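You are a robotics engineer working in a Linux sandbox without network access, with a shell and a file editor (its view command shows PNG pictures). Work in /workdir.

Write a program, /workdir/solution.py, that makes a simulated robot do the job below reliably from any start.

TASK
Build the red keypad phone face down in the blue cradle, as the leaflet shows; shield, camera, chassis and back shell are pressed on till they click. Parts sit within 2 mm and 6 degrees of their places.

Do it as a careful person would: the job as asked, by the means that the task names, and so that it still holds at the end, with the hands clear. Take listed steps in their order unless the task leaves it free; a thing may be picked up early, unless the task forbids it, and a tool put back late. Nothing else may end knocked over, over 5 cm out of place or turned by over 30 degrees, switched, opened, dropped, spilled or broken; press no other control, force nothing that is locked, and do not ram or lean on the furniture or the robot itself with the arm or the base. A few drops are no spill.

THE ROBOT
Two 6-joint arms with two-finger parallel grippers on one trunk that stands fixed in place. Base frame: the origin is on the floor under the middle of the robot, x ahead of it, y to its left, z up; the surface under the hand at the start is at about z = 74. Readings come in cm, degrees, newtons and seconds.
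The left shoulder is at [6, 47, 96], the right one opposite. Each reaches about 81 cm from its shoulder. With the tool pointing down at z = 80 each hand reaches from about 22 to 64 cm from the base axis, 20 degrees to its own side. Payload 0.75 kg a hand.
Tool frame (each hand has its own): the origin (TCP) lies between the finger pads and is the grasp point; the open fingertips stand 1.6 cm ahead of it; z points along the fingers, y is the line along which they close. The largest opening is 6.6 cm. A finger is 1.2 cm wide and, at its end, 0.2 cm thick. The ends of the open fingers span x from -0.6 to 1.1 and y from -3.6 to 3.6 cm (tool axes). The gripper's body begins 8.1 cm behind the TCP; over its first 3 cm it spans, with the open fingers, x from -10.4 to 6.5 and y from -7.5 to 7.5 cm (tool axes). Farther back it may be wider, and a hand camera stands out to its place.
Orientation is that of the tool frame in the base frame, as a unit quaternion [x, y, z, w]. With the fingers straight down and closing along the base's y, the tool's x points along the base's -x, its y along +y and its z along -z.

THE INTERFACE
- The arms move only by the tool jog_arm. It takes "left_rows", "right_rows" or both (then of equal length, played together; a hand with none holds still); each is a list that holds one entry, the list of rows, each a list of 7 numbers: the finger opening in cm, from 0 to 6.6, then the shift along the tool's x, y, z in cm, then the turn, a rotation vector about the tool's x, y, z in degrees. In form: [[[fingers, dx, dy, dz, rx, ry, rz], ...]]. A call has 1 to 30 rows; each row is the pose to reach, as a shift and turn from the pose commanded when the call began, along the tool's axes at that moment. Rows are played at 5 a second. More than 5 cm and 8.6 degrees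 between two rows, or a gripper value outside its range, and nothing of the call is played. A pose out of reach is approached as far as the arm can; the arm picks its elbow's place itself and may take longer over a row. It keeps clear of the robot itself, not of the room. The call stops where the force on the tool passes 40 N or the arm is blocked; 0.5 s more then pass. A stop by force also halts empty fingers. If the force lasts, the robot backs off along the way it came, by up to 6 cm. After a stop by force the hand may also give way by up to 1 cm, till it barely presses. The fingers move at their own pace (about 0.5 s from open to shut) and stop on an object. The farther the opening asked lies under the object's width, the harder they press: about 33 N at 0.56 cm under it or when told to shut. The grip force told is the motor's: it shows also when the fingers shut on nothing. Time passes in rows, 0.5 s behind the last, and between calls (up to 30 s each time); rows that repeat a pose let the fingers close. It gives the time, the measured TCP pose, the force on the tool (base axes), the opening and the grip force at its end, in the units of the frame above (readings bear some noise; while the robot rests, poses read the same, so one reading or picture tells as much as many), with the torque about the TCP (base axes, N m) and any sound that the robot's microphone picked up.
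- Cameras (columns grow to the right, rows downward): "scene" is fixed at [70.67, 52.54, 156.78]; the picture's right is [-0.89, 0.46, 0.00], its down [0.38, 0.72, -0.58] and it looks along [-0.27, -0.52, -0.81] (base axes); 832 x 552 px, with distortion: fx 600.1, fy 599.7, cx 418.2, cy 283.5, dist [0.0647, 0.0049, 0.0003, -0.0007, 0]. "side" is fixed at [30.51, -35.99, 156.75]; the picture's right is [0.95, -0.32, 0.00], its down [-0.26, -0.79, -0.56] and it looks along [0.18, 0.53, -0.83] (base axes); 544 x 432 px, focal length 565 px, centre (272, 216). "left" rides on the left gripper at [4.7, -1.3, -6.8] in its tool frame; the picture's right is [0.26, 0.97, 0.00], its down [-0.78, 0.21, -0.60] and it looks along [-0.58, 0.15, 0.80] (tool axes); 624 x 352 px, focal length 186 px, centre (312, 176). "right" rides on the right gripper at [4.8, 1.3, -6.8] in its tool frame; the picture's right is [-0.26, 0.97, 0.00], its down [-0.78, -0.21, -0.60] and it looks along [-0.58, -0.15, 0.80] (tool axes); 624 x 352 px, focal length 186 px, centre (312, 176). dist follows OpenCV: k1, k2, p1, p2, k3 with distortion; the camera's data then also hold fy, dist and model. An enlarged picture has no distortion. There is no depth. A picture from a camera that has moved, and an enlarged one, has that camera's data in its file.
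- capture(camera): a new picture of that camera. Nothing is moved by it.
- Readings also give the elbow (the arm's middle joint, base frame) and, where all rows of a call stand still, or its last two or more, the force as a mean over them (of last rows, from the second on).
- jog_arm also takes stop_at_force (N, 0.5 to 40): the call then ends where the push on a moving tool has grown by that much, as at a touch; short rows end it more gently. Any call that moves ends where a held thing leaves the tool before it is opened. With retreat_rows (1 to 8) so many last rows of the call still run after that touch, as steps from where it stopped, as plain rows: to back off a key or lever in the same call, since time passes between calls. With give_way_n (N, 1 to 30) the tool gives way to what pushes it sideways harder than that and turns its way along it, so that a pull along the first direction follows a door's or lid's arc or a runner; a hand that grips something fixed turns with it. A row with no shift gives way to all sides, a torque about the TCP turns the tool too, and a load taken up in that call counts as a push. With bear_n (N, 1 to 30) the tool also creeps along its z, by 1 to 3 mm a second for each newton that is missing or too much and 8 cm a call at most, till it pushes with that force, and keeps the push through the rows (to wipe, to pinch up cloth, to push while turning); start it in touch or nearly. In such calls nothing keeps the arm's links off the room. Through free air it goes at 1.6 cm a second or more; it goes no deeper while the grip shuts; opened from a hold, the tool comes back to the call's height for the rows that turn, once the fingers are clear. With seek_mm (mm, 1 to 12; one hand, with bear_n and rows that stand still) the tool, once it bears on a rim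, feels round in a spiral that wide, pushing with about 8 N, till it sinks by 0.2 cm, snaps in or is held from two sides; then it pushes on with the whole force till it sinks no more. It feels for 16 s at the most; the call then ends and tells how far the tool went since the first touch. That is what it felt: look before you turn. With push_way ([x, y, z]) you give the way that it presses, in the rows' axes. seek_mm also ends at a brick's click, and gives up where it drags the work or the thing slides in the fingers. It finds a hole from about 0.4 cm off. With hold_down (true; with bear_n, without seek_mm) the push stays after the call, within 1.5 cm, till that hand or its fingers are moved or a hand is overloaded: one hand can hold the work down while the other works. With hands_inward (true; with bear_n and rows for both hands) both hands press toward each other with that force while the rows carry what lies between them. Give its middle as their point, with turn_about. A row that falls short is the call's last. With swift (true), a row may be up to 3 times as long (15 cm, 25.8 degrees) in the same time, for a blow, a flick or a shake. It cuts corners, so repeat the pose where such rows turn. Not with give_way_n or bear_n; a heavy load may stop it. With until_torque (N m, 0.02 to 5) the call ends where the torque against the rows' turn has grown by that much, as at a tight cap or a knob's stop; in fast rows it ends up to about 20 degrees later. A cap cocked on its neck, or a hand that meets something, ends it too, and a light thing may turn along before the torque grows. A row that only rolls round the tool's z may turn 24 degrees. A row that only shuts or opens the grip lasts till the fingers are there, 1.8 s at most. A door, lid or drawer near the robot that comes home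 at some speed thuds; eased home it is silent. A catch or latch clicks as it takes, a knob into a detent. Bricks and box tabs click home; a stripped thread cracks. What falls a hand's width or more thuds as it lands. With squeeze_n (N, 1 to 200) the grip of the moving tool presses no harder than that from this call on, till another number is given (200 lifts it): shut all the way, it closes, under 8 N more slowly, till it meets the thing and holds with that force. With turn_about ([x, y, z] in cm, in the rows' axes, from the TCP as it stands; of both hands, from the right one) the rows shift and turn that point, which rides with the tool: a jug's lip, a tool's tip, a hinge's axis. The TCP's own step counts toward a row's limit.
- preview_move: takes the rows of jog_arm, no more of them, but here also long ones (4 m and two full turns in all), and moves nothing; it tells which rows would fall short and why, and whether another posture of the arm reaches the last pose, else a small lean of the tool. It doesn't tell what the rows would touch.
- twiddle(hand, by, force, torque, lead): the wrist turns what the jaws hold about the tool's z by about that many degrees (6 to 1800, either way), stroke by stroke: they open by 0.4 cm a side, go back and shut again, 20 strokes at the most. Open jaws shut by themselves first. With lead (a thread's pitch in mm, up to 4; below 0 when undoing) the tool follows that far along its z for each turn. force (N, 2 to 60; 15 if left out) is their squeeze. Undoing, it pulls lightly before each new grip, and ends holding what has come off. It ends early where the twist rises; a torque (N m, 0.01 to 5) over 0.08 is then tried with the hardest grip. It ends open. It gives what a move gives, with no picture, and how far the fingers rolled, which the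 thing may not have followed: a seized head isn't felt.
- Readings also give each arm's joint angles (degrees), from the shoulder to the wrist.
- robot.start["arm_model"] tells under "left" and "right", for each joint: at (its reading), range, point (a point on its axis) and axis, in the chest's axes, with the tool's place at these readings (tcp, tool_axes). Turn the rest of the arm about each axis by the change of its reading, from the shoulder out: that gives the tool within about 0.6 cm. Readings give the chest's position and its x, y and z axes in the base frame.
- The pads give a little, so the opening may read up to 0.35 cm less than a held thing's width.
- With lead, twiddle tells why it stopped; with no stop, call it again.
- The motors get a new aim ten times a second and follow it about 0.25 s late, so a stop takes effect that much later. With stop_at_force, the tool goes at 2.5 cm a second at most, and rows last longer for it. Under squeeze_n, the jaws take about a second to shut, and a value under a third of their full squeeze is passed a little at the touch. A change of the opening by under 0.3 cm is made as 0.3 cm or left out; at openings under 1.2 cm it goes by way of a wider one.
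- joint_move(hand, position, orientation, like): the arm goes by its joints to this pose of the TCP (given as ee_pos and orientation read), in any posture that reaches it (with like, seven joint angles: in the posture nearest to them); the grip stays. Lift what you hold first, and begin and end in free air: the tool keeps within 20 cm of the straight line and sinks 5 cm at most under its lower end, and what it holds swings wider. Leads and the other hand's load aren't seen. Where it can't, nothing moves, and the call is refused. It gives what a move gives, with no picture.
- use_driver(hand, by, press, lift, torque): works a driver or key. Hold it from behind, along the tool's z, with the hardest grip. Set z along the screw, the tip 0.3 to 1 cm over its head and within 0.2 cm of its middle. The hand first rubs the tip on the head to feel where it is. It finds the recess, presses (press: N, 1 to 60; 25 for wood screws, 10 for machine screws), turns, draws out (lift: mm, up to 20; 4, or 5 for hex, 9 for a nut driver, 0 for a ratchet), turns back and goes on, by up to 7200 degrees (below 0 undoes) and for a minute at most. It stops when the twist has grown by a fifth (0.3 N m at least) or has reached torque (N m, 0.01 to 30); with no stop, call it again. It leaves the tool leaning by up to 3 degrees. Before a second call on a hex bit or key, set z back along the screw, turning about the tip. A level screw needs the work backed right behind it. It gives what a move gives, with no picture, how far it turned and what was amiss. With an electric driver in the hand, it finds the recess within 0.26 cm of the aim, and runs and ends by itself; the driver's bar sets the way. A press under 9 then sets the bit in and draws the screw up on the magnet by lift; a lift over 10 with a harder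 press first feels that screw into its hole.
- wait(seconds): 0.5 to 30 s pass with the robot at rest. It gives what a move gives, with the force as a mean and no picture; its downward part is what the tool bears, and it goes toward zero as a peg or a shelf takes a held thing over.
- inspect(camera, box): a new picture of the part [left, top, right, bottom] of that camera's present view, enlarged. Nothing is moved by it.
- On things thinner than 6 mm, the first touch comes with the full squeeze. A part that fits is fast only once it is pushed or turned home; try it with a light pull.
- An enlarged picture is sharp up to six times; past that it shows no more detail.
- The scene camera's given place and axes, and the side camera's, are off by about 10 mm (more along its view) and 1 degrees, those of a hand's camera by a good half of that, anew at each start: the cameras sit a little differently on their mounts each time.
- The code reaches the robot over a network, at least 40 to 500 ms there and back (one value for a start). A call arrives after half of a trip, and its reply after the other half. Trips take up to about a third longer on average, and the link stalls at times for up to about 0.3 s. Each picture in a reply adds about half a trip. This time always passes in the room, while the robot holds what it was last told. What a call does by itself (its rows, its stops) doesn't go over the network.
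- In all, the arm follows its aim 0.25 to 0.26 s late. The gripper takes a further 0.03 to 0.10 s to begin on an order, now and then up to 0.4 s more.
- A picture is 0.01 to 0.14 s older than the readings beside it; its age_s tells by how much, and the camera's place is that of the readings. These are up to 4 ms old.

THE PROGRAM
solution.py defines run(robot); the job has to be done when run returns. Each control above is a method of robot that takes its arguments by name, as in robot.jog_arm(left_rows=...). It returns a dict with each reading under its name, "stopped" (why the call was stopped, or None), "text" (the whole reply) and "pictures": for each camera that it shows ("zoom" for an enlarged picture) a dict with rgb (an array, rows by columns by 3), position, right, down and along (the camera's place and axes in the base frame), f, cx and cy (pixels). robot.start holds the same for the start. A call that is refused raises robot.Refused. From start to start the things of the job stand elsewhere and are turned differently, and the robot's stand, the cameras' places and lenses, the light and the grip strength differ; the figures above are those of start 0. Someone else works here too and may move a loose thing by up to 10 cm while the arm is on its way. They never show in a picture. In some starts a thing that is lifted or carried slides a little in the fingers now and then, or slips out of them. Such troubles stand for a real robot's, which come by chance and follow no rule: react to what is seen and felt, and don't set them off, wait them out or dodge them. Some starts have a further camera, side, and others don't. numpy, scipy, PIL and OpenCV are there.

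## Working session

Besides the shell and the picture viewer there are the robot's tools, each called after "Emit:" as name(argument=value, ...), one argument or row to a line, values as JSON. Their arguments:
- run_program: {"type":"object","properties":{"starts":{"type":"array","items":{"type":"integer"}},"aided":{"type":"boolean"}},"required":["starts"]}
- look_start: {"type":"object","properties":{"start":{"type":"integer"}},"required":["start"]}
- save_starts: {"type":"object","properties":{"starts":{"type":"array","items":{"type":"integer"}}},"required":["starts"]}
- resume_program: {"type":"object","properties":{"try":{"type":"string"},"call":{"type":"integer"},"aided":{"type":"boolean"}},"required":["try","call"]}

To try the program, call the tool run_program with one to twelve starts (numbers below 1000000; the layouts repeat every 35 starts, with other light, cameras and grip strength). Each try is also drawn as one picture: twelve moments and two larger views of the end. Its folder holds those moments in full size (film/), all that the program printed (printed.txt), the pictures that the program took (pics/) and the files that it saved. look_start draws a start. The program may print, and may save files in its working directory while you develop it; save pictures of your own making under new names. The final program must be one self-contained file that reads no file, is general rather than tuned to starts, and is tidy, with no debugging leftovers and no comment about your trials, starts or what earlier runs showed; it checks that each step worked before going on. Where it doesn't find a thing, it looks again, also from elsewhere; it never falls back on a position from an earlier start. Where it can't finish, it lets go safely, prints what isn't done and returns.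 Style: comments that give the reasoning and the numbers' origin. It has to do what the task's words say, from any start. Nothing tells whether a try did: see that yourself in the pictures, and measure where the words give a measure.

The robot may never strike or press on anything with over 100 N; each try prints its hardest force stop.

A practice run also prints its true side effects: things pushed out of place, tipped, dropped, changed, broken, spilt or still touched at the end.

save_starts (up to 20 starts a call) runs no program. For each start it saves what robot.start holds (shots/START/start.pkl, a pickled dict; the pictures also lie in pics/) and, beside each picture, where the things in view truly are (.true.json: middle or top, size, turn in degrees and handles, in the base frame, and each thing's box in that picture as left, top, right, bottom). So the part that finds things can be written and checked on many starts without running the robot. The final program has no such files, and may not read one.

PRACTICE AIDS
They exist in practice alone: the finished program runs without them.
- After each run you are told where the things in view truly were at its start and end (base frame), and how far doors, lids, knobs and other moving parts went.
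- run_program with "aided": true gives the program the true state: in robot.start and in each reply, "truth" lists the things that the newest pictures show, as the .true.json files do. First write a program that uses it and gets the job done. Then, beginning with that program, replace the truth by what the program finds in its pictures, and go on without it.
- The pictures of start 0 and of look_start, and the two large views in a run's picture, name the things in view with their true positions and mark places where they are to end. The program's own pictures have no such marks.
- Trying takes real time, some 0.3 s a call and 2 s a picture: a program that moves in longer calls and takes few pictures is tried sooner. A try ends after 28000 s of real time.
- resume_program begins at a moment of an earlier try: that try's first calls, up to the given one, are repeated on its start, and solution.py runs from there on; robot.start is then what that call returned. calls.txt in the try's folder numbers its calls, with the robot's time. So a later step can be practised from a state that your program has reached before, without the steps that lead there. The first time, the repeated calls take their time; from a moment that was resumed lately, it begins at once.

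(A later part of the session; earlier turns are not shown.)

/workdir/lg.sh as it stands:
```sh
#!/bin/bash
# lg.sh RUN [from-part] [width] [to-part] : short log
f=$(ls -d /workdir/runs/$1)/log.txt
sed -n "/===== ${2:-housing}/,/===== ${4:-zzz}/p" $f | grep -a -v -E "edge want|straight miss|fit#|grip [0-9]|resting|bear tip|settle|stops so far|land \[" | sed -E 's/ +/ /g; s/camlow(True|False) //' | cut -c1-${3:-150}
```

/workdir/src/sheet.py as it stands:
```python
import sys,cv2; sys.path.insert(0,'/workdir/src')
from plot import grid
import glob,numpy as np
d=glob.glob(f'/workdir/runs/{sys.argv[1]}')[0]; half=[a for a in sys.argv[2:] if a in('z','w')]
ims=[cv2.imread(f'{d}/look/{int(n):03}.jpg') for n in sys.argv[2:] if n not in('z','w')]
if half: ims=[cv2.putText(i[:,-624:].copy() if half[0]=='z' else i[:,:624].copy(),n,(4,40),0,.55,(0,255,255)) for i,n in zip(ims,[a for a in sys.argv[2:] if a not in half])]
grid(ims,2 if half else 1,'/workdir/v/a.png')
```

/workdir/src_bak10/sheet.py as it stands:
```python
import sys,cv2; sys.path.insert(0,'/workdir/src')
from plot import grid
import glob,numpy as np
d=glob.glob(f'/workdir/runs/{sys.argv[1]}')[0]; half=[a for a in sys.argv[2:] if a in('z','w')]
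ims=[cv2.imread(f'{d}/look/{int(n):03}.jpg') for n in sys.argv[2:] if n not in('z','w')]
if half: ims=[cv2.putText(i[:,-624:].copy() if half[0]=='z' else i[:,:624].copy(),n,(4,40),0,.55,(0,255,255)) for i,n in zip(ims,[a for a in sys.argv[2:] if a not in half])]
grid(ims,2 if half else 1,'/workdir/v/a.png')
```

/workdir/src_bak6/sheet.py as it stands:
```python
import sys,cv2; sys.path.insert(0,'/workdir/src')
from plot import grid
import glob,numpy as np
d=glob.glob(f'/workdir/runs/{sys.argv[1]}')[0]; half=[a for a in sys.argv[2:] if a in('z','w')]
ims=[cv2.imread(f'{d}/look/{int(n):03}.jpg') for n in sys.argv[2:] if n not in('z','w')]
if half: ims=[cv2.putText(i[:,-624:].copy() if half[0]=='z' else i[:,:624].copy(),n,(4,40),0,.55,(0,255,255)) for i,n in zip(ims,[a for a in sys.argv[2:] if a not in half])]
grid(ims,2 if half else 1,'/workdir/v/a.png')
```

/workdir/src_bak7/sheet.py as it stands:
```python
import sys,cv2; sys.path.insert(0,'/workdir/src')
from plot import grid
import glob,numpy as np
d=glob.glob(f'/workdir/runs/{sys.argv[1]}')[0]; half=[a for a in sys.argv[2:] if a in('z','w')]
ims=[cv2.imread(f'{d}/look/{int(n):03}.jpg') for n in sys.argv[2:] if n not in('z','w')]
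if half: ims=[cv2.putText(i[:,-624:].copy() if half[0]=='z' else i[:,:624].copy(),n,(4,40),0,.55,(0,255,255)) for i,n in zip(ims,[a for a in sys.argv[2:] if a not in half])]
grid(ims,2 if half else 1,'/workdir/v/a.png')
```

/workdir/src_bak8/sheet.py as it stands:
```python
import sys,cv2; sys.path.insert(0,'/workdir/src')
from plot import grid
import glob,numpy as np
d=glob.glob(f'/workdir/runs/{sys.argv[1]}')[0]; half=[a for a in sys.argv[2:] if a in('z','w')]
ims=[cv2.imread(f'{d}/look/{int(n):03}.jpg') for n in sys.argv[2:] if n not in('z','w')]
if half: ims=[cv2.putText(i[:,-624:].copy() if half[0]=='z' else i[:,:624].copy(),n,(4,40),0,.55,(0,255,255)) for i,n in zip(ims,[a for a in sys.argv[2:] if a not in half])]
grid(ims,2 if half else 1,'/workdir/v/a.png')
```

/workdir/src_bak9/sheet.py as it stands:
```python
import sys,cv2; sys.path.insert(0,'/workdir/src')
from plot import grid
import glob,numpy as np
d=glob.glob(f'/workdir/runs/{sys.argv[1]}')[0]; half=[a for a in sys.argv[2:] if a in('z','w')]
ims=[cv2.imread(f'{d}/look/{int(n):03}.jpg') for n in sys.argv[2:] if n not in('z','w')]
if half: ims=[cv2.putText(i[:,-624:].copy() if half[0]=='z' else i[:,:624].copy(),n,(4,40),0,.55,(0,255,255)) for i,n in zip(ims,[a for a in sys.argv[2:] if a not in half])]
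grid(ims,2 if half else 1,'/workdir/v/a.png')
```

View /workdir/v/a.png

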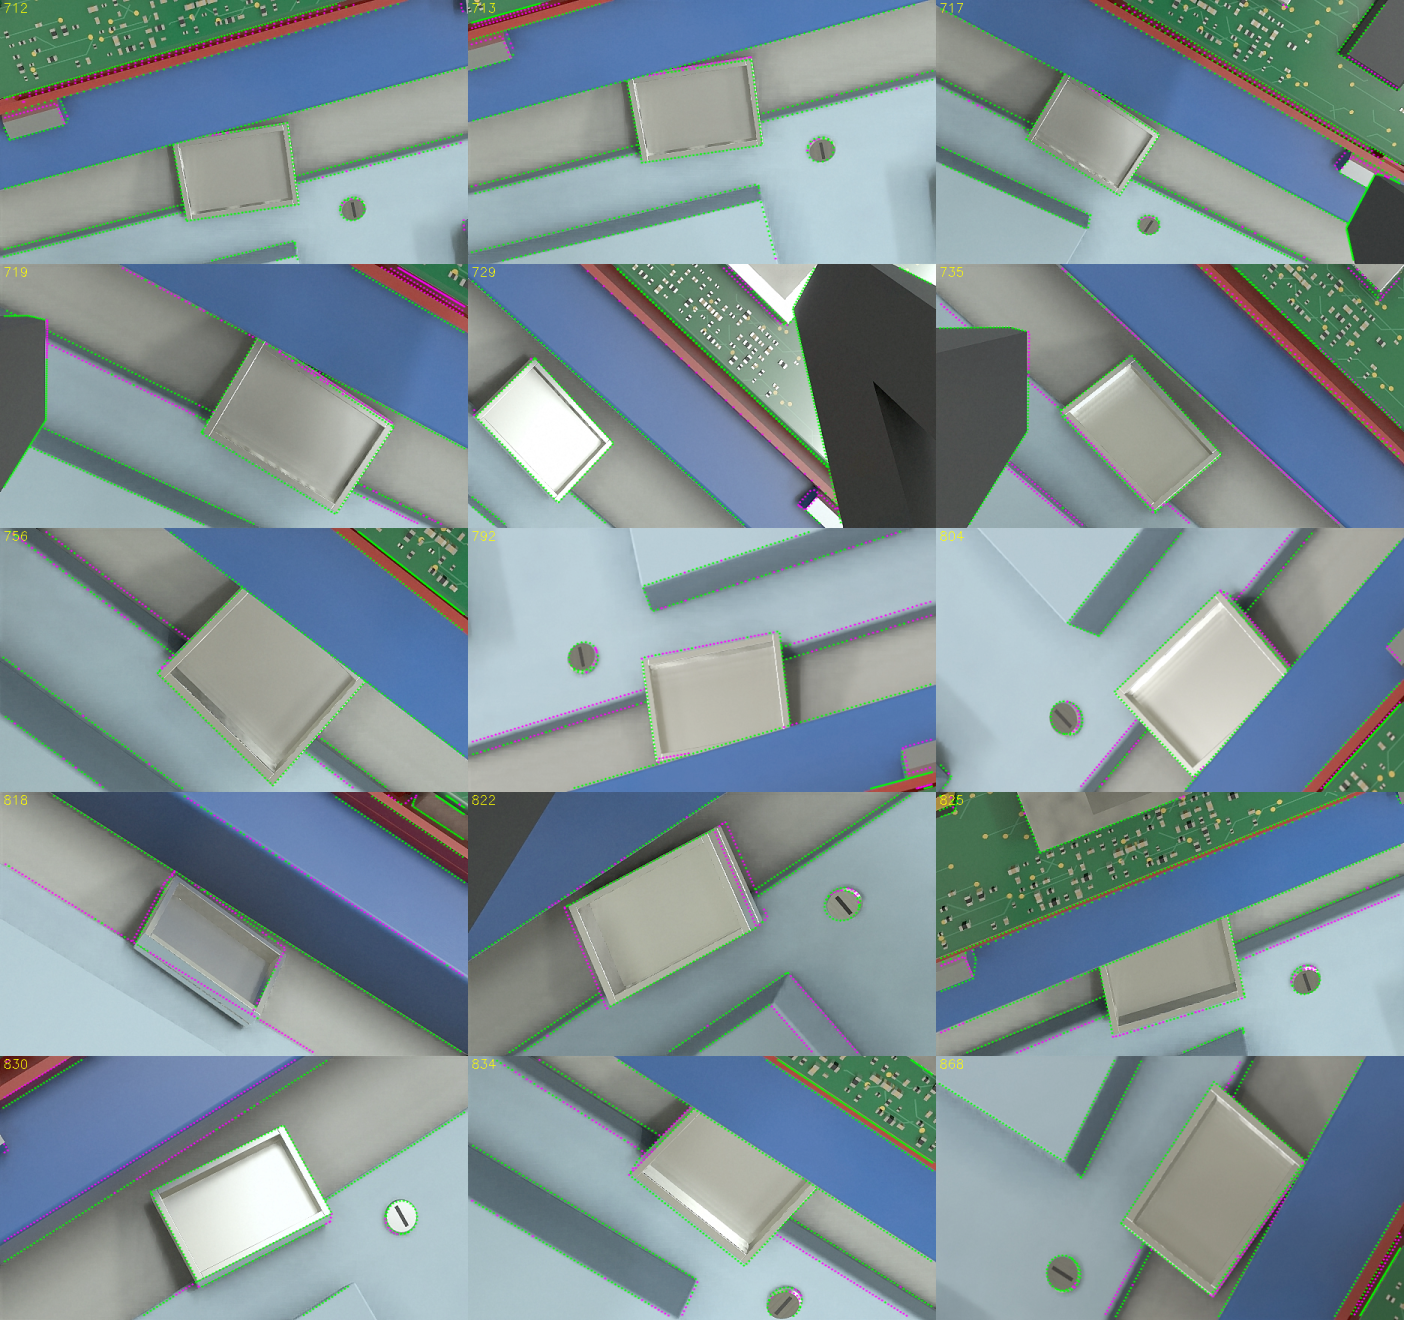

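```bash
cd /workdir && cat src/b_models.py
```

```text
from a_geometry import *

# ------------------------------------------------------------------ models
# Sizes are in cm, measured in enlarged hand-camera pictures from several sides. Each part's origin is under
# its middle, with x toward the phone's top. The scene's origin is on the table under the cradle's middle.

# Colour of a level face in the usual light, how far its brightness may stray (metal mirrors the room),
# and how far its tint may stray if that is more than usual (the board is speckled with solder).
PAINTS = {
    "table": ((151, 152, 147), 0.35), "mat": ((128, 150, 165), 0.3), "blue": ((52, 81, 140), 0.3),
    "red": ((137, 47, 42), 0.3), "green": ((48, 85, 55), 0.3, 0.27), "grey": ((75, 77, 79), 0.3),
    "black": ((33, 33, 33), 0.45), "chip": ((38, 39, 39), 0.4), "key": ((59, 60, 60), 0.4),
    "finger": ((38, 38, 38), 0.5), "white": ((203, 200, 190), 0.3), "label": ((187, 185, 180), 0.3),
    "yellow": ((187, 156, 32), 0.3), "gold": ((168, 123, 45), 0.35), "orange": ((163, 119, 16), 0.4),
    "brass": ((142, 106, 39), 0.6), "steel": ((135, 134, 127), 0.7), "guide": ((108, 110, 108), 0.6),
    "glass": ((69, 84, 94), 0.4), "scarlet": ((157, 44, 38), 0.3), "leaf": ((41, 115, 55), 0.3),
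    "azure": ((47, 89, 164), 0.35), "hole": ((50, 58, 65), 0.8), "lens": ((33, 33, 37), 0.7)}
SIDES = (1, -1)
MAT, STAND, FILM = 0.4, 1.1, 0.003
# The low blocks on the mats that the parts are laid out on: x, y, length, width.
STANDS = {"housing": (6.5, 10.0, 12.6, 4.2), "display": (-6.0, 26.8, 5.2, 2.8), "keypad": (-6.0, 10.0, 4.4, 3.2),
          "earpiece": (-6.0, 20.75, 1.1, 0.7), "microphone": (-6.0, -18.45, 0.9, 0.7), "board": (6.5, -10.0, 11.6, 3.5),
          "shield": (-6.0, -13.35, 2.0, 1.4), "camera": (4.55, -26.25, 1.4, 0.7), "buzzer": (-6.0, -8.25, 1.4, 0.7),
          "chassis": (6.5, 19.0, 12.6, 4.2), "loudspeaker": (4.5, 26.8, 2.2, 0.8), "lamp": (-6.0, 16.05, 1.4, 0.7),
          "battery": (-6.0, -24.2, 5.6, 2.4), "shell": (6.5, -19.0, 12.6, 4.2)}


def block(x, y, long, wide, bottom, top, paint, corner=0, **more):
    return prism(oblong(x, y, long, wide, corner), bottom, top, paint, **more)


def disc(x, y, across, bottom, top, paint, **more):
    return prism(circle(x, y, across), bottom, top, paint, **more)


def patch(x, y, long, wide, height, paint, **more):
    return marking(oblong(x, y, long, wide), height, paint, **more)


def spot(x, y, across, height, paint, **more):
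    return marking(circle(x, y, across), height, paint, **more)


def frame(outer, inner, bottom, top, paint, **more):
    """A wall between two outlines, as convex pieces."""
    return [prism(np.array([outer[k - 1], outer[k], inner[k], inner[k - 1]]), bottom, top, paint, **more)
            for k in range(len(outer))]


def fence(x, y, long, wide, bottom, top, paint, thick=0.16):
    outer = oblong(x, y, long + 2 * thick, wide + 2 * thick)
    return frame(outer, oblong(x, y, long, wide), bottom, top, paint, trust=0.3)


def ring(x, y, across, bottom, top, paint):
    return frame(circle(x, y, across + 0.32), circle(x, y, across), bottom, top, paint, trust=0.3)


def bench():
    top = 1.39
    solids = [block(0, 0, 16.36, 8.75, 0, top, "blue", 0.57),
              marking(np.array([[8.08, 0], [7.13, 0.92], [7.13, -0.92]]), top, "white")]
    for a in SIDES:
        solids += [block(a * 6.52, 0, 0.49, 3.2, top, top + 0.36, "guide", trust=0.1),
                   block(1.98, a * 18.22, 23.56, 23.57, 0, MAT, "mat", 0.8),
                   disc(-1.3, a * 7.4, 0.57, MAT, MAT + 0.07, "steel"),
                   disc(12.84, a * 29.04, 0.57, MAT, MAT + 0.07, "steel")]
        for b in SIDES:
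            solids += [block(a * 4.61, b * 3.03, 1.21, 0.46, top, top + 0.36, "guide", trust=0.1),
                       disc(a * 7.43, b * 3.6, 0.56, top, top + 0.09, "steel")]
    return solids + [block(*stand, MAT, STAND, "mat", trust=0.15) for stand in STANDS.values()]


def housing():
    floor = 0.13
    return [*frame(oblong(0, 0, 12.4, 5.4, 0.69), oblong(0, 0, 12.0, 5.0, 0.5), 0, 0.35, "red"),
            *frame(oblong(0, 0, 12.0, 5.0), oblong(-2.9, 0, 3.8, 4.0), 0, floor, "red"),
            patch(2.0, 0, 4.47, 3.48, floor, "glass", trust=0.3),
            *fence(2.01, 0, 5.1, 4.1, floor, floor + 0.2, "red"),
            *fence(5.28, 0, 1.0, 1.9, floor, floor + 0.2, "red"),
            *fence(-5.57, 0, 0.8, 1.3, floor, floor + 0.2, "red"),
            *[patch(5.3, 0.2 * k, 0.4, 0.1, floor, "key") for k in range(-2, 3)],
            spot(-5.59, 0, 0.1, floor, "key"),
            *[solid for x, y in ((5.4, 1.92), (-5.4, 1.82)) for solid in (
                disc(x, y, 0.6, floor, 0.59, "red", trust=0.3),
                prism(circle(x, y, 0.34), 0.6, 1.0, "red", circle(x, y, 0.15), trust=0.1))],
            *[block(a * 4.85, b * 2.45, 0.6, 0.16, floor, 0.59, "red", trust=0.1) for a in SIDES for b in SIDES],
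            *[block(a * 5.95, -1.3, 0.16, 0.5, floor, 0.6, "red", trust=0.1) for a in SIDES]]


def display():
    top = 0.41
    return [block(0, 0, 5.0, 4.0, 0, top, "steel"), patch(-1.85, 0, 1.3, 2.2, top, "orange"),
            patch(1.0, 0, 1.21, 2.61, top, "label", trust=0.3)]


def keypad():
    top, dots = 0.56, {(2, 1): "scarlet", (2, -1): "leaf"}
    return [block(0, 0, 4.2, 4.4, 0.17, top, "white"), block(0, 0, 3.7, 3.9, 0, 0.15, "key", trust=0),
            *[spot(0.75 * i, 1.3 * j, 0.4, top, dots.get((i, j), "key"))
              for i in range(-2, 3) for j in (-1, 0, 1)]]


def earpiece():
    top = 0.4
    return [block(0, 0, 0.9, 1.8, 0, top, "black"), patch(0, 0, 0.62, 0.91, top, "steel"),
            *[patch(0, a * 0.68, 0.62, 0.18, top, "gold") for a in SIDES]]


def microphone():
    top = 0.39
    return [block(0, 0, 0.7, 1.2, 0, top, "azure"), spot(0, 0, 0.44, top, "gold")]


def board():
    top = 0.09
    holes = ((5.43, 1.92), (-5.41, 1.81))
    return [block(0, 0, 11.4, 4.7, 0, top, "green"),
            *[solid for x, y in holes for solid in (
                spot(x, y, 0.6, top, "gold"), spot(x, y, 0.38, top + FILM, "hole", trust=0))],
            *fence(4.83, 0.0, 1.27, 1.28, top, top + 0.18, "black", 0.11),
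            *ring(-4.71, -1.3, 1.28, top, top + 0.17, "black"),
            prism(oblong(-2.79, 0, 1.47, 2.28), top, top + 0.24, "chip", oblong(-2.83, 0, 1.36, 2.13)),
            block(0.71, 0, 2.63, 1.82, top, top + 0.35, "steel", trust=0.5),
            block(-5.44, 0, 0.55, 0.75, top, top + 0.3, "steel", trust=0.3),
            block(3.22, -0.89, 0.39, 1.19, top, top + 0.31, "black", trust=0.3),
            *[patch(3.16, -0.9 + 0.35 * k, 0.34, 0.23, top + 0.34, "gold", trust=0.5) for k in (-1, 0, 1)]]


def shield():
    top = 0.36
    return [block(0, 0, 1.8, 2.6, 0, top, "steel"),
            *[spot(a * 0.5, 0.6 * k, 0.1, top, "black") for a in SIDES for k in (-1.5, -0.5, 0.5, 1.5)]]


def camera():
    body, top = 0.54, 0.98
    return [block(0, 0, 1.2, 1.2, 0, body, "black"), disc(0, 0, 0.81, body, top - 0.1, "black"),
            disc(0, 0, 0.68, top - 0.1, top, "black", trust=0.3), spot(0, 0, 0.67, top, "steel", trust=0.5),
            spot(0, 0, 0.49, top + FILM, "lens", trust=0.5)]


def buzzer():
    top = 0.32
    return [disc(0, 0, 1.19, 0, top, "brass"), spot(0, 0, 0.83, top, "chip")]


def chassis():
    top = 0.92
    return [block(0, 0, 12.4, 5.4, 0, top, "grey", 0.69), patch(4.81, 0, 1.49, 1.5, top, "hole", trust=0.3),
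            patch(0.21, 0, 3.61, 3.01, top, "label"),
            *[patch(2.97, -0.85 + 0.35 * k, 0.32, 0.21, top, "gold") for k in (-1, 0, 1)],
            *fence(0.41, 0, 5.5, 3.7, top, top + 0.13, "grey"),
            *ring(4.7, 1.61, 1.3, top, top + 0.18, "grey"), *ring(-4.29, 0, 2.1, top, top + 0.17, "grey"),
            *[block(x, a * 2.45, 0.6, 0.15, top, top + 0.2, "grey", trust=0.1) for x in (3.42, -4.02) for a in SIDES]]


def loudspeaker():
    top = 0.49
    return [disc(0, 0, 2.0, 0, top, "black"), spot(0, 0, 1.25, top, "steel")]


def lamp():
    top = 0.53
    return [disc(0, 0, 1.2, 0, top, "white"), spot(0, 0, 0.48, top, "yellow")]


def battery():
    top = 0.52
    return [block(0, 0, 5.4, 3.6, 0, top, "yellow"), patch(2.45, 0, 0.4, 3.51, top, "chip"),
            patch(-1.98, 0, 0.8, 2.76, top, "label"),
            *[patch(2.52, -0.85 + 0.35 * k, 0.36, 0.23, top + FILM, "gold", trust=0.5) for k in (-1, 0, 1)]]


def shell():
    top = 0.75
    return [block(0, 0, 12.4, 5.4, 0, top, "red", 0.7), spot(4.73, 1.62, 0.74, top, "label"),
            spot(4.83, 0, 1.12, top, "steel"), spot(4.82, 0, 0.84, top + FILM, "chip"),
            *[patch(-4.3 + 0.3 * k, 0, 0.1, wide, top, "key")
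              for k, wide in zip(range(-2, 3), (1.0, 1.6, 1.8, 1.6, 1.0))]]


def finger(side=1):
    """The finger on that side of the tool's y axis, in the tool's frame, with the jaws shut."""
    def section(z):
        back = 1.6 - z
        far, near = -0.18 - 0.36 * back, 0.82 + 0.2 * back
        inner, outer = -0.006 + 0.1 * back, 0.16 + 0.44 * back
        return vector([far, near, near, far], side * np.array([inner, inner, outer, outer]), z)
    return [Solid(section(-2.5), section(1.6), "finger"), Solid(section(-6.0), section(-2.5), "finger", trust=0)]
```

```bash
cd /workdir && python3 src/sheet.py 051_start12113 61 134 143 && ./lg.sh 051_start10010 earpiece 130 | head -60
```

```text
[325 407] ===== earpiece
[325 407] PICK earpiece (-2.28 15.23 0.43 h6.5 t0.2) left lean8 room19.4 tip [-0.06 0. 0.25] z0.18 w1.80
[342 431] picked True True gap 1.73 vs plan [-0.06 -0.03 -0. 2.22 0.05 -0.96]
[342 431] PUT earpiece (5.22 0.05 1.61 h0.1 t5.2) True room12.2
[345 438] DROPPED earpiece (5.03 1.64 4.41 h0.8 t4.4) gap 0.0
[345 438] hunt earpiece
[352 445] find earpiece True (4.29 5.40 0.00 h13.3 t0.3)
[352 445] PICK earpiece (4.29 5.40 0.00 h13.3 t0.3) left lean8 room23.6 tip [-0. -0.09 0.25] z0.18 w0.90
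[368 475] STOPPED stopped in row 2 (left hand): the force on the tool passed its limit at 44 N (the readings are from after the st
[368 475] PICK earpiece (4.29 5.42 0.00 h13.4 t0.5) left lean8 room16.0 tip [0. 0.14 0.31] z0.23 w0.90
[390 499] picked False True gap 1.2
[390 499] PICK earpiece (4.30 5.43 0.00 h13.4 t0.4) left lean4 room22.0 tip [-0. -0.05 0.27] z0.23 w0.90
[394 503] refind earpiece [ 0.32 0.05 0.02 8.35 7.99 -1.53]
[394 503] ORIENT earpiece (4.64 5.49 0.02 h11.5 t11.7) -> (4.68 5.48 0.41 h76.8 t167.7)
[394 503] picked False True gap 6.6
[394 503] hunt earpiece
[397 506] find earpiece True (4.69 5.51 0.40 h150.6 t180.0)
[397 506] PICK earpiece (4.69 5.51 0.40 h150.6 t180.0) left lean4 room21.3 tip [0. 0.04 0.19] z0.15 w0.90
[414 528] picked False True gap 0.35
[414 528] PICK earpiece (4.66 5.52 0.40 h162.8 t180.0) left lean0 room18.2 tip [-0. -0. 0.17] z0.17 w0.90
[421 543] refind earpiece [ 0.4 0.01 0.07 -11.61 -6.39 -1.16]
[421 543] picked False True gap 6.6
[421 543] hunt earpiece
[424 546] find earpiece True (4.98 5.47 0.40 h-138.0 t180.0)
[424 546] PICK earpiece (4.98 5.47 0.40 h-138.0 t180.0) left lean44 room24.6 tip [ 0. 0.43 -0.01] z-0.35 w0.90
[427 551] CHECK FAILED earpiece 0.37790442699475746
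[427 551] picked False False gap 6.6
[427 551] hunt earpiece
[432 557] find earpiece False (4.93 5.47 0.39 h114.2 t180.0)
[437 565] find earpiece False (4.93 5.47 0.39 h114.2 t180.0)
[440 570] find earpiece True (4.87 5.49 0.41 h-37.2 t179.9)
[443 575] ORIENT earpiece (4.62 5.43 0.65 h-164.1 t68.8) -> (4.99 5.50 0.83 h-174.2 t111.9)
[445 575] find earpiece False (4.87 5.49 0.41 h-105.7 t179.9)
[448 582] find earpiece True (4.90 5.39 0.40 h-103.7 t179.9)
[451 587] find earpiece True (4.96 5.47 0.40 h-176.6 t180.0)
[451 587] PICK earpiece (4.96 5.47 0.40 h-176.6 t180.0) left lean44 room24.7 tip [ 0. 0.43 -0.01] z-0.35 w0.90
[454 592] CHECK FAILED earpiece 0.34964574902245815
[454 592] picked False False gap 6.6
[454 592] hunt earpiece
[459 598] find earpiece False (4.91 5.48 0.39 h-27.8 t180.0)
[462 606] find earpiece True (4.87 5.47 0.40 h81.6 t180.0)
[465 609] find earpiece True (4.86 5.48 0.40 h124.6 t179.9)
[465 609] PICK earpiece (4.86 5.48 0.40 h124.6 t179.9) left lean44 room24.9 tip [ 0. 0.44 -0.01] z-0.35 w0.90
[468 615] CHECK FAILED earpiece 0.34868225935212044
[468 615] picked False False gap 6.6
[468 615] hunt earpiece
[473 620] find earpiece False (4.88 5.49 0.39 h-139.5 t179.9)
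[476 628] find earpiece True (4.83 5.50 0.41 h-153.8 t180.0)
[481 633] find earpiece False (4.85 5.50 0.41 h-141.4 t179.9)
[486 640] find earpiece False (4.85 5.50 0.41 h-141.4 t179.9)
[489 646] find earpiece True (4.96 5.46 0.41 h-101.6 t179.9)
[492 651] ORIENT earpiece (4.52 5.40 0.45 h12.2 t90.0) -> (4.89 5.50 0.45 h-167.7 t90.1)
[494 651] find earpiece False (4.96 5.46 0.41 h-125.2 t179.9)
[497 659] find earpiece True (4.55 5.39 0.45 h-168.0 t88.6)
[502 663] find earpiece False (4.54 5.39 0.45 h-168.0 t88.5)
[507 670] find earpiece False (4.54 5.39 0.45 h-168.0 t88.5)
[512 677] find earpiece False (4.54 5.39 0.45 h-168.0 t88.5)
[515 686] find earpiece True (4.92 5.16 0.41 h163.1 t180.0)
[520 691] find earpiece False (4.92 5.16 0.41 h-156.0 t180.0)
[525 697] find earpiece False (4.92 5.16 0.41 h-156.0 t180.0)
```

View /workdir/v/a.png

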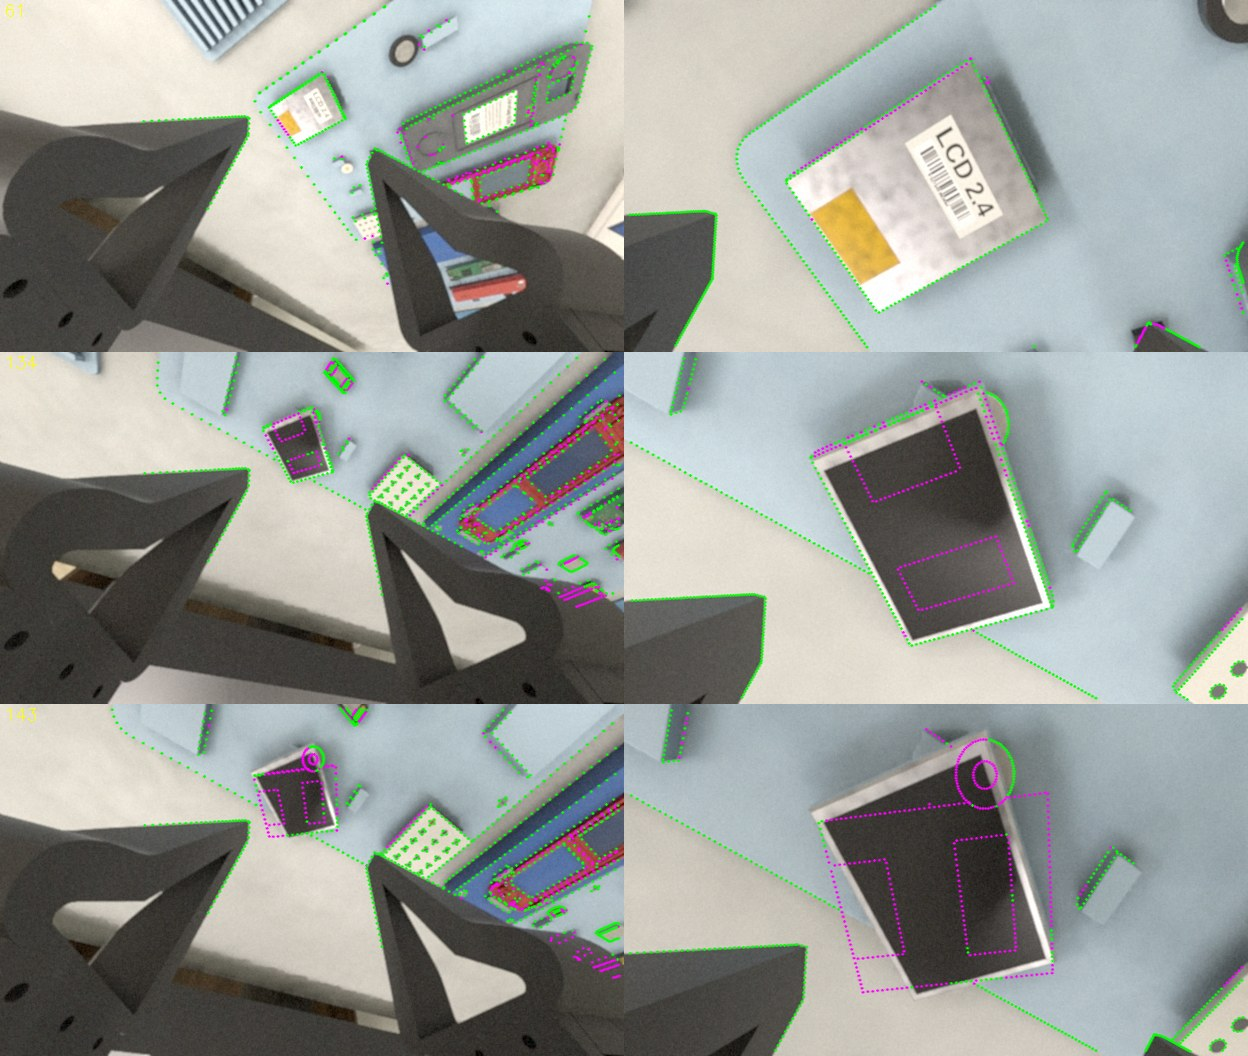

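```bash
cd /workdir && sed -n '/^\[352 445\] *PICK/,/^\[397 506\] *PICK/p' runs/051_start10010/log.txt | sed -E 's/ +/ /g' | cut -c1-150 | grep -v resting; sed -n '/^class Solid/,$p' src/a_geometry.py
```

```text
[352 445] PICK earpiece (4.29 5.40 0.00 h13.3 t0.3) left lean8 camlowFalse room23.6 tip [-0. -0.09 0.25] z0.18 w0.90
[356 459] fit#158 l agr0.74 inn [-0.01 0.01 -0.03 -0.05 0.06 0.1 ] displ0.66 earpi0.71
[357 462] straight miss [ 0.08 -0.11 0. -0.11 -0.25 -0.4 ] band [ 0.01 0.12 0.02 0.04 0.04 -0.06]
[359 462] fit#159 l agr0.72 inn [ 0. 0.01 0.01 -0.06 0.05 0.03] displ0.66 earpi0.69
[360 465] edge want [-0.1 0.1 -0.69] miss [ 0.27 -0.12 0.47] F [-0.6, 2.1, 14.4]
[361 467] edge want [-0.27 0.12 -0.87] miss [ 0.21 -0.17 0.84] F [-14.0, 8.1, 16.9]
[362 468] edge want [-0.21 0.17 -1.04] miss [ 0.18 -0.2 1.03] F [-3.0, 3.1, 21.1]
[363 469] edge want [-0.18 0.2 -1.03] miss [ 0.18 -0.2 1.03] F [-4.2, 4.4, 23.2]
[364 470] edge want [-0.18 0.2 -1.03] miss [ 0.2 -0.21 1.03] F [-8.2, 6.4, 24.2]
[365 472] edge want [-0.2 0.21 -1.03] miss [ 0.22 -0.21 1.01] F [-9.1, 7.0, 27.1]
[366 472] edge want [-0.22 0.21 -1.01] miss [ 0.24 -0.19 1. ] F [-15.0, 10.6, 29.1]
[367 474] edge want [-0.24 0.19 -1. ] miss [ 0.26 -0.2 0.99] F [-11.1, 9.4, 35.9]
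[368 475] STOPPED stopped in row 2 (left hand): the force on the tool passed its limit at 44 N (the readings are from after the stop); the commanded p
[368 475] PICK earpiece (4.29 5.42 0.00 h13.4 t0.5) left lean8 camlowTrue room16.0 tip [0. 0.14 0.31] z0.23 w0.90
[369 477] straight miss [ 0.19 0.03 -0.37 0.11 -0.23 0.1 ] band [ 0.01 0.88 0.36 -0.03 -0.5 0.01]
[373 480] fit#160 l agr0.73 inn [-0.01 0.07 -0.01 -0.2 0.04 0.15] displ0.71 earpi0.65
[374 483] straight miss [-0.33 -0.09 -0.16 -0.03 0.68 -0.86] band [ 0.01 0.88 0.36 -0.03 -0.5 0.01]
[375 484] straight miss [ 0.08 0.03 -0.52 0.02 -0.14 0.35] band [ 0.01 0.88 0.36 -0.03 -0.5 0.01]
[376 486] straight miss [-0.29 0.2 -1.01 0.24 0.48 -0.07] band [ 0.01 0.88 0.36 -0.03 -0.5 0.01]
[378 486] fit#161 l agr0.72 inn [-0.02 -0.01 0. -0.24 -0.1 -0.02] housi0.62 displ0.66 earpi0.63
[379 488] edge want [ 0.35 -0.18 0.31] miss [-0.05 0.22 -0.57] F [-4.9, 4.4, 3.2]
[380 490] edge want [ 0.05 -0.22 0.17] miss [-0.03 0.21 -0.17] F [-7.1, 5.4, 4.1]
[381 490] edge want [ 0.03 -0.21 -0.03] miss [0.05 0.14 0. ] F [-6.9, 6.3, 5.6]
[382 491] edge want [-0.05 -0.14 -0. ] miss [ 0.06 0.14 -0.01] F [-1.5, 3.1, 7.6]
[383 492] edge want [-0.06 -0.14 0.01] miss [ 0.06 0.14 -0. ] F [-1.0, 3.7, 8.7]
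[384 493] edge want [-0.06 -0.14 0. ] miss [ 0.06 0.14 -0. ] F [-2.7, 3.0, 8.9]
[385 494] edge want [-0.06 -0.14 0. ] miss [ 0.07 0.14 -0.01] F [0.2, 1.9, 10.6]
[386 495] edge want [-0.07 -0.14 0.01] miss [ 0.07 0.14 -0.02] F [1.0, 2.3, 10.9]
[387 496] edge want [-0.07 -0.14 0.02] miss [ 0.07 0.14 -0.01] F [-3.6, 5.5, 10.4]
[388 497] edge want [-0.07 -0.14 0.01] miss [ 0.07 0.14 -0.01] F [-4.2, 4.2, 8.5]
[389 498] edge want [-0.07 -0.14 0.01] miss [ 0.06 0.14 -0.01] F [-2.6, 5.5, 9.2]
[390 499] edge want [-0.06 -0.14 0.01] miss [ 0.06 0.14 -0.01] F [-2.5, 4.9, 9.7]
[390 499] picked False True gap 1.2
[390 499] PICK earpiece (4.30 5.43 0.00 h13.4 t0.4) left lean4 camlowFalse room22.0 tip [-0. -0.05 0.27] z0.23 w0.90
[391 501] straight miss [-0.09 -0.11 -0.49 0.04 0.51 -0.07] band [ 0.17 0.63 0.02 0.09 -0.14 -0.04]
[394 503] fit#162 l agr0.62 inn [-0. -0.01 -0.06 0.12 0.09 0.02] displ0.64 earpi0.16
[394 503] fit#163 l agr0.63 inn [ 0. 0. -0. -0. 0. 0.] displ0.65 earpi0.25
[394 503] refind earpiece [ 0.32 0.05 0.02 8.35 7.99 -1.53]
[394 503] fit#164 l agr0.72 inn [ 0. 0. -0. 0. 0. 0.] displ0.65 earpi0.56
[394 503] ORIENT earpiece (4.64 5.49 0.02 h11.5 t11.7) -> (4.68 5.48 0.41 h76.8 t167.7)
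[394 503] picked False True gap 6.6
[394 503] hunt earpiece
[396 506] fit#165 l agr0.76 inn [ 0.02 -0.01 0.02 0.04 -0.02 0.02] 
[397 506] fit#168 l agr0.77 inn [-0. -0.02 0.02 0.08 -0.04 0.03] 
[397 506] fit#169 l agr0.76 inn [-0. -0.02 0.02 0.08 -0.04 0.03] 
[397 506] find earpiece True (4.69 5.51 0.40 h150.6 t180.0)
[397 506] PICK earpiece (4.69 5.51 0.40 h150.6 t180.0) left lean4 camlowFalse room21.3 tip [0. 0.04 0.19] z0.15 w0.90
class Solid:
    """A convex body between two polygons with matching corners (anticlockwise seen from above)."""

    def __init__(self, low, high, paint, flat=False, trust=1.0):
        low, high = np.asarray(low, float), np.asarray(high, float)
        n = len(low)
        self.paint, self.flat, self.trust = paint, flat, trust
        self.corners = np.vstack([low, high])
        self.middle = self.corners.mean(0)
        self.radius = length(self.corners - self.middle).max()
        ring = np.arange(n)
        after, before = (ring + 1) % n, (ring - 1) % n
        sides = unit(np.cross(high[after] - low, high - low[after]))
        ends = [unit(np.cross(p - p.mean(0), p[after] - p.mean(0)).sum(0)) for p in (low, high)]
        self.normals = np.vstack([sides, *ends])
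        spots = np.vstack([(low + high[after]) / 2, low.mean(0), high.mean(0)])
        self.normals *= np.sign(np.sum(self.normals * (spots - self.middle), 1))[:, None]
        self.offsets = (self.corners @ self.normals.T).max(0)
        # An edge is two corners and its two faces; a flat marking has only its upper outline.
        self.edges = np.c_[ring + n, after + n, ring, np.full(n, n + 1)]
        if not flat:
            self.edges = np.vstack([self.edges, np.c_[ring, after, ring, np.full(n, n)],
                                    np.c_[ring, ring + n, ring, before]])

    def pierce(self, origin, rays):
        """For rays from one point: how far each goes till it enters (inf if it misses), and through which face."""
        rate = rays @ self.normals.T
        with np.errstate(divide="ignore", invalid="ignore"):
            reach = (self.offsets - self.normals @ origin) / rate
        entries = np.where(rate < 0, reach, -np.inf)
        face = entries.argmax(1)
        entry = entries[np.arange(len(rays)), face]
        leave = np.where(rate >= 0, reach, np.inf).min(1)
        return np.where((entry < leave) & (entry > 0), entry, np.inf), face

    def moved(self, T):
        return Solid(*np.split(carry(T, self.corners), 2), self.paint, self.flat, self.trust)


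def oblong(x, y, long, wide, corner=0.0):
    """The outline of a rectangle with its middle at x, y and, if wanted, round corners."""
    outline = []
    for k, (sx, sy) in enumerate(((1, 1), (-1, 1), (-1, -1), (1, -1))):
        for a in np.radians(90 * k + (np.linspace(0, 90, 6) if corner else np.zeros(1))):
            outline.append([x + sx * (long / 2 - corner) + corner * np.cos(a),
                            y + sy * (wide / 2 - corner) + corner * np.sin(a)])
    return np.array(outline)


def circle(x, y, across):
    a = np.arange(20) * np.pi / 10
    # Corners 0.8 % beyond the circle put the polygon's sides on it on average.
    return np.c_[x + across * 0.504 * np.cos(a), y + across * 0.504 * np.sin(a)]


def around(corners, step):
    """Points along a closed outline, no farther apart than a step."""
    sides = zip(corners, np.roll(corners, -1, 0))
    return np.vstack([np.linspace(a, b, int(length(b - a) / step) + 1, False) for a, b in sides])


def prism(outline, bottom, top, paint, upper=None, **more):
    upper = outline if upper is None else upper
    return Solid(np.c_[outline, np.full(len(outline), bottom)], np.c_[upper, np.full(len(upper), top)], paint, **more)


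def marking(outline, height, paint, **more):
    return prism(outline, height, height + 0.003, paint, flat=True, **more)


class Thing:
    """Solids that move together; pose is in the frame of the scene, which is the cradle's."""

    def __init__(self, name, solids, at=None):
        self.name, self.solids = name, solids
        self.pose = np.eye(4) if at is None else at
        self.corners = np.vstack([s.corners for s in solids])
        self.low, self.high = self.corners.min(0), self.corners.max(0)
        self.middle, self.size = (self.low + self.high) / 2, self.high - self.low
        self.middles = np.array([s.middle for s in solids])
        self.radii = np.array([s.radius for s in solids])
        self.ends = np.vstack([s.corners[s.edges[:, :2]] for s in solids])
        self.edge_normals = np.vstack([s.normals[s.edges[:, 2:]] for s in solids])
        self.edge_solid = np.concatenate([np.full(len(s.edges), k) for k, s in enumerate(solids)])
        # Facets of a round wall meet at 18 degrees: such edges show only as the outline.
        self.smooth = np.sum(self.edge_normals[:, 0] * self.edge_normals[:, 1], 1) > 0.9

    def centre(self):
        return carry(self.pose, self.middle)
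```

```bash
cd /workdir && cat src/e_space.py
```

```text
from a_geometry import *
from b_models import *
from c_vision import *
from d_arm import *

# ------------------------------------------------------- parts and free space


class Part(Thing):
    """A part of the phone. seat is its place in the frame of its host; it looks the same every period degrees."""

    def __init__(self, build, host, seat, period=360, clicks=False, hollow=False, body=None):
        x, y = STANDS[build.__name__][:2]
        self.name, self.pose, self.own_solids = build.__name__, shift(x, y, STAND), build()
        self.host, self.seat, self.period, self.clicks, self.hollow = host, shift(*seat), period, clicks, hollow
        self.body = body or self.own_solids[0]  # what the fingers may grip
        self.known, self.fitted, self.grip, self.spread = False, False, None, spread(np.ones(6))
        self.load([])
        self.small, self.flat, self.covers = self.size[0] < 3, 3 <= self.size[0] <= 10, self.size[0] > 10

    def load(self, riders):
        """Set up the part's shape, alone or together with other parts that sit in it."""
        solids = [solid.moved(rider.seats()[self]) for rider in riders for solid in rider.solids]
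        super().__init__(self.name, self.own_solids + solids, self.pose)
        self.hull = self.corners[ConvexHull(self.corners).vertices]
        self._sample_faces()
        # Points that may touch a support. A hollow part rests on its rim alone.
        step = max(0.15, self.size[0] / 60)
        outline = cv2.convexHull(self.corners[:, :2].astype(np.float32))[:, 0]
        rim = around(outline, step)
        upper = self.solids[0].corners[:, 2].max()
        sole = self.points[(self.normals[:, 2] < -0.9) & (not self.hollow)]
        crown = self.points[self.points[:, 2] > upper - 0.01]
        self.rims = np.array([np.c_[rim, np.full(len(rim), z)] for z in (0, upper)])
        self.feet = np.vstack([*self.rims, sole[::2], crown[::4]])

    def _sample_faces(self):
        """Evenly spread points on the outside, with paint and normal, found by rays from six sides."""
        step = np.sqrt(self.size[0] * self.size[1] / np.clip(25 * self.size[0] * self.size[1], 110, 300))
        found, alone = [], [Thing("", self.solids)]
        for axis in range(3):
            counts = [1 if k == axis else max(2, round(self.size[k] / step)) for k in range(3)]
            grid = lattice(*[(np.arange(n) + 0.5) / n - 0.5 for n in counts]) * self.size + self.middle
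            area = np.prod(self.size) / self.size[axis] / len(grid)
            for side in SIDES:
                eye = self.middle + 1000 * side * np.eye(3)[axis]
                hits = Hits(alone, pose(place=eye), grid - eye)
                good = (hits.thing == 0) & (hits.normal[:, axis] * side > 0.7)
                points = eye + hits.depth[good, None] * (grid - eye)[good]
                found.append((points, hits.normal[good], hits.paint[good], area / np.abs(hits.normal[good, axis])))
        # Small marks would fall between the points, so each gets one of its own.
        marks = [solid for solid in self.solids if solid.flat and solid.radius < min(0.6, self.size[0] / 8)]
        area = 0.02 * self.size[0] * self.size[1]
        found += [([mark.middle], [UP], [PAINT_NAMES.index(mark.paint)], [area]) for mark in marks]
        self.points, self.normals, self.paints, self.areas = map(np.concatenate, zip(*found))
        self.areas *= self.paints != PAINT_NAMES.index("glass")
        self.area = self.areas[self.normals[:, 2] > 0.7].sum()

    def twin(self, T, like):
        """Of the poses that look like T, the one turned least from another pose."""
        turned = heading(inverse(T) @ like)
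        return T @ spin(2, np.round(turned / self.period) * self.period if self.period else turned)

    def goal(self):
        return self.host.pose @ self.seat

    def seats(self):
        """The part's place in the frame of its host, of that one's host, and so on."""
        outer = self.host.seats() if isinstance(self.host, Part) else {}
        return {self.host: self.seat} | {host: seat @ self.seat for host, seat in outer.items()}

    def offset(self):
        return difference(self.pose, self.twin(self.goal(), self.pose))

    def seated(self, within, degrees=3.3):
        """Whether the part lies no farther aside of its place than this, and about as level and low as that allows.
        The pockets leave 0.5 mm all round, and a part that has caught on a wall lies at least twice as far aside.
        The smallest parts can lie turned by more than the task allows even in their pockets, hence the degrees."""
        off, radius, rise = self.offset(), self.size[:2].max() / 2, 0.7 * (within - 0.1)
        aside = length(off[:2]) + 0.7 * radius * abs(np.radians(off[5])) - 0.02 * self.small
        level = length(off[3:5]) < 0.7 + np.degrees(rise / radius) and abs(off[2]) < 0.1 + 1.5 * rise + 0.15 / radius
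        return bool(aside < within and abs(off[5]) < degrees and level)

    def passable(self):
        """Whether the part lies within the task's 2 mm and 6 degrees, less what the measurement may be off."""
        return self.seated(0.22 if self.clicks else 0.16, 5)

    def welcome(self):
        """Whether the part's host lies in its own place, as far as is known."""
        return not isinstance(self.host, Part) or (self.host.known and self.host.seated(0.25, 5))

    def offers(self):
        """Poses, relative to the goal, in which the part may be offered to its place, and the cost of each. A round
        part may have any heading. A small one may go in with one edge first, which lets the hand lean farther."""
        if not self.period:
            return spin(2, np.arange(0, 360, 20)), np.zeros(18)
        slants = [spin(axis, degrees) for axis in (0, 1) for degrees in (-9, -5, 5, 9) if self.size[0] < 1.5]
        slants = np.array([np.eye(4), *slants])
        return shift(0, 0, -carry(slants, self.corners)[..., 2].min(1)) @ slants, (tilt(slants) / 4) ** 2


def kit():
    """The bench, and the parts in the order of the leaflet."""
    cradle = Thing("bench", bench())
    front = Part(housing, cradle, (0, 0, 1.4), body=block(0, 0, 12.4, 5.4, 0, 0.35, "red", 0.7))
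    # The board is too thin to be pinched off a flat top, so it is taken by its card holder.
    main = Part(board, front, (0, 0, 0.6), body=block(0.71, 0, 2.63, 1.82, 0.15, 0.44, "steel"))
    inner = Part(chassis, front, (0, 0, 0.35), clicks=True, hollow=True)
    return cradle, [
        front,
        Part(display, front, (2.0, 0, 0.135)),
        Part(keypad, front, (-2.9, 0, 0)),
        Part(earpiece, front, (5.29, 0, 0.135), 180),
        Part(microphone, front, (-5.58, 0, 0.135), 180),
        main,
        Part(shield, main, (-2.8, 0, 0.09), 180, clicks=True, hollow=True),
        Part(camera, main, (4.81, 0, 0.09), 90, clicks=True),
        Part(buzzer, main, (-4.7, -1.3, 0.09), 0),
        inner,
        Part(loudspeaker, inner, (-4.3, 0, 0.92), 0),
        Part(lamp, inner, (4.7, 1.6, 0.92), 0),
        Part(battery, inner, (0.41, 0, 0.92)),
        Part(shell, inner, (0, 0, 0.92), clicks=True, hollow=True)]


class Relief:
    """The height of things over the table, on a grid. margin widens them (or narrows them, if negative)."""

    CELL, CORNER, SHAPE = 0.05, np.array([-25.0, -42.0]), (1000, 1680)
    # Room that is not ours: the neighbouring kits, one with a tall column, and the leaflet, which leans back.
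    KEEP_OUT = [block(2, 38.5, 24, 14, 0, 3, "table"), block(2, -38.5, 24, 14, 0, 5.5, "table"),
                block(10.5, -36.8, 5, 4, 0, 19, "table"),
                *[block(26 + k, 0, 20, 90, 0, 2 * k + 1, "table") for k in range(9)]]

    def __init__(self, things, margin=0.0):
        self.map = np.zeros(self.SHAPE, np.float32)
        bodies = [solid.corners for solid in self.KEEP_OUT]
        bodies += [carry(thing.pose, solid.corners) for thing in things for solid in thing.solids if not solid.flat]
        for corners in sorted(bodies, key=lambda corners: corners[:, 2].max()):
            outline = np.rint(16 * (corners[:, 1::-1] - self.CORNER[::-1]) / self.CELL).astype(np.int32)
            cv2.fillConvexPoly(self.map, cv2.convexHull(outline), float(corners[:, 2].max()), shift=4)
        square = np.ones((2 * round(abs(margin) / self.CELL) + 1,) * 2, np.uint8)
        self.map = (cv2.dilate if margin > 0 else cv2.erode)(self.map, square)

    def at(self, points):
        cells = np.clip(((points[..., :2] - self.CORNER) / self.CELL + 0.5).astype(int), 0, np.array(self.SHAPE) - 1)
        return self.map[cells[..., 0], cells[..., 1]]

    def depth(self, poses, points):
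        """For each pose, how far its deepest point lies below the relief; negative if all are clear of it."""
        flat = poses.reshape(-1, 4, 4)
        batches = (carry(flat[k:k + 500], points) for k in range(0, len(flat), 500))
        return np.concatenate([(self.at(p) - p[..., 2]).max(-1) for p in batches]).reshape(poses.shape[:-2])

    def rest(self, part, poses, slack):
        """The poses let down till the part touches, how far its middle then lies within the points of touch,
        and how much these differ in height."""
        feet = carry(poses, part.feet)
        ground = self.at(feet)
        sunk = ground - feet[..., 2]
        deepest = sunk.max(-1)
        ways = spin(2, np.arange(0, 360, 30))[:, :2, 0]
        levers = feet[..., :2] - carry(poses, part.middle)[..., None, :2]
        reach = levers.astype(np.float32) @ ways.T.astype(np.float32)
        clear = sunk < deepest[..., None] - slack
        reach[clear] = -9
        ledge = np.where(clear, -99, ground).max(-1) - np.where(clear, 99, ground).min(-1)
        return shift(0, 0, deepest) @ poses, reach.max(-2).min(-1), ledge


def finger_points(*gaps):
    """Points round both fingers, closer toward the tips, in the tool's frame."""
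    low, high = finger()[0].corners.reshape(2, 4, 3)
    rings = []
    for back in (0, 0.15, 0.35, 0.6, 0.9, 1.3, 1.8, 2.4, 3.2, 4.1):
        corners = high + (low - high) * back / (high[0, 2] - low[0, 2])
        rings.append(around(corners, 0.13 + 0.3 * back))
    return np.vstack([(np.vstack(rings) + [0, gap / 2, 0]) * [1, side, 1] for gap in gaps for side in SIDES])


# The rest of the hand: the fingers' roots and rail, the holder that stands out on one side, the camera on the other,
# and the wrist. The outer sizes are those of the robot's description.
BODY_POINTS = np.vstack([lattice([-2.7, 0, 2.7], np.linspace(-7.5, 7.5, 8), [-5.5, -8.1, -11.0]),
                         lattice([-10.4, -8.2, -6.0], [-2.6, 0, 2.6], [-8.1, -11.0, -13.0]),
                         lattice([4.3, 6.5], [-2.4, 0, 2.4], [-6.0, -8.1]),
                         lattice([-4, 4], [-4, 4], [-14, -17, -20, -23])])
```

```bash
cd /workdir && python3 src/sheet.py 051_start10010 158 159 161 164 169 z && grep -a -n "STOPPED" runs/051_start10010/log.txt | cut -c1-420 | head -1
```

```text
439:[368 475]    STOPPED stopped in row 2 (left hand): the force on the tool passed its limit at 44 N (the readings are from after the stop); the commanded pose is now the measured one
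```

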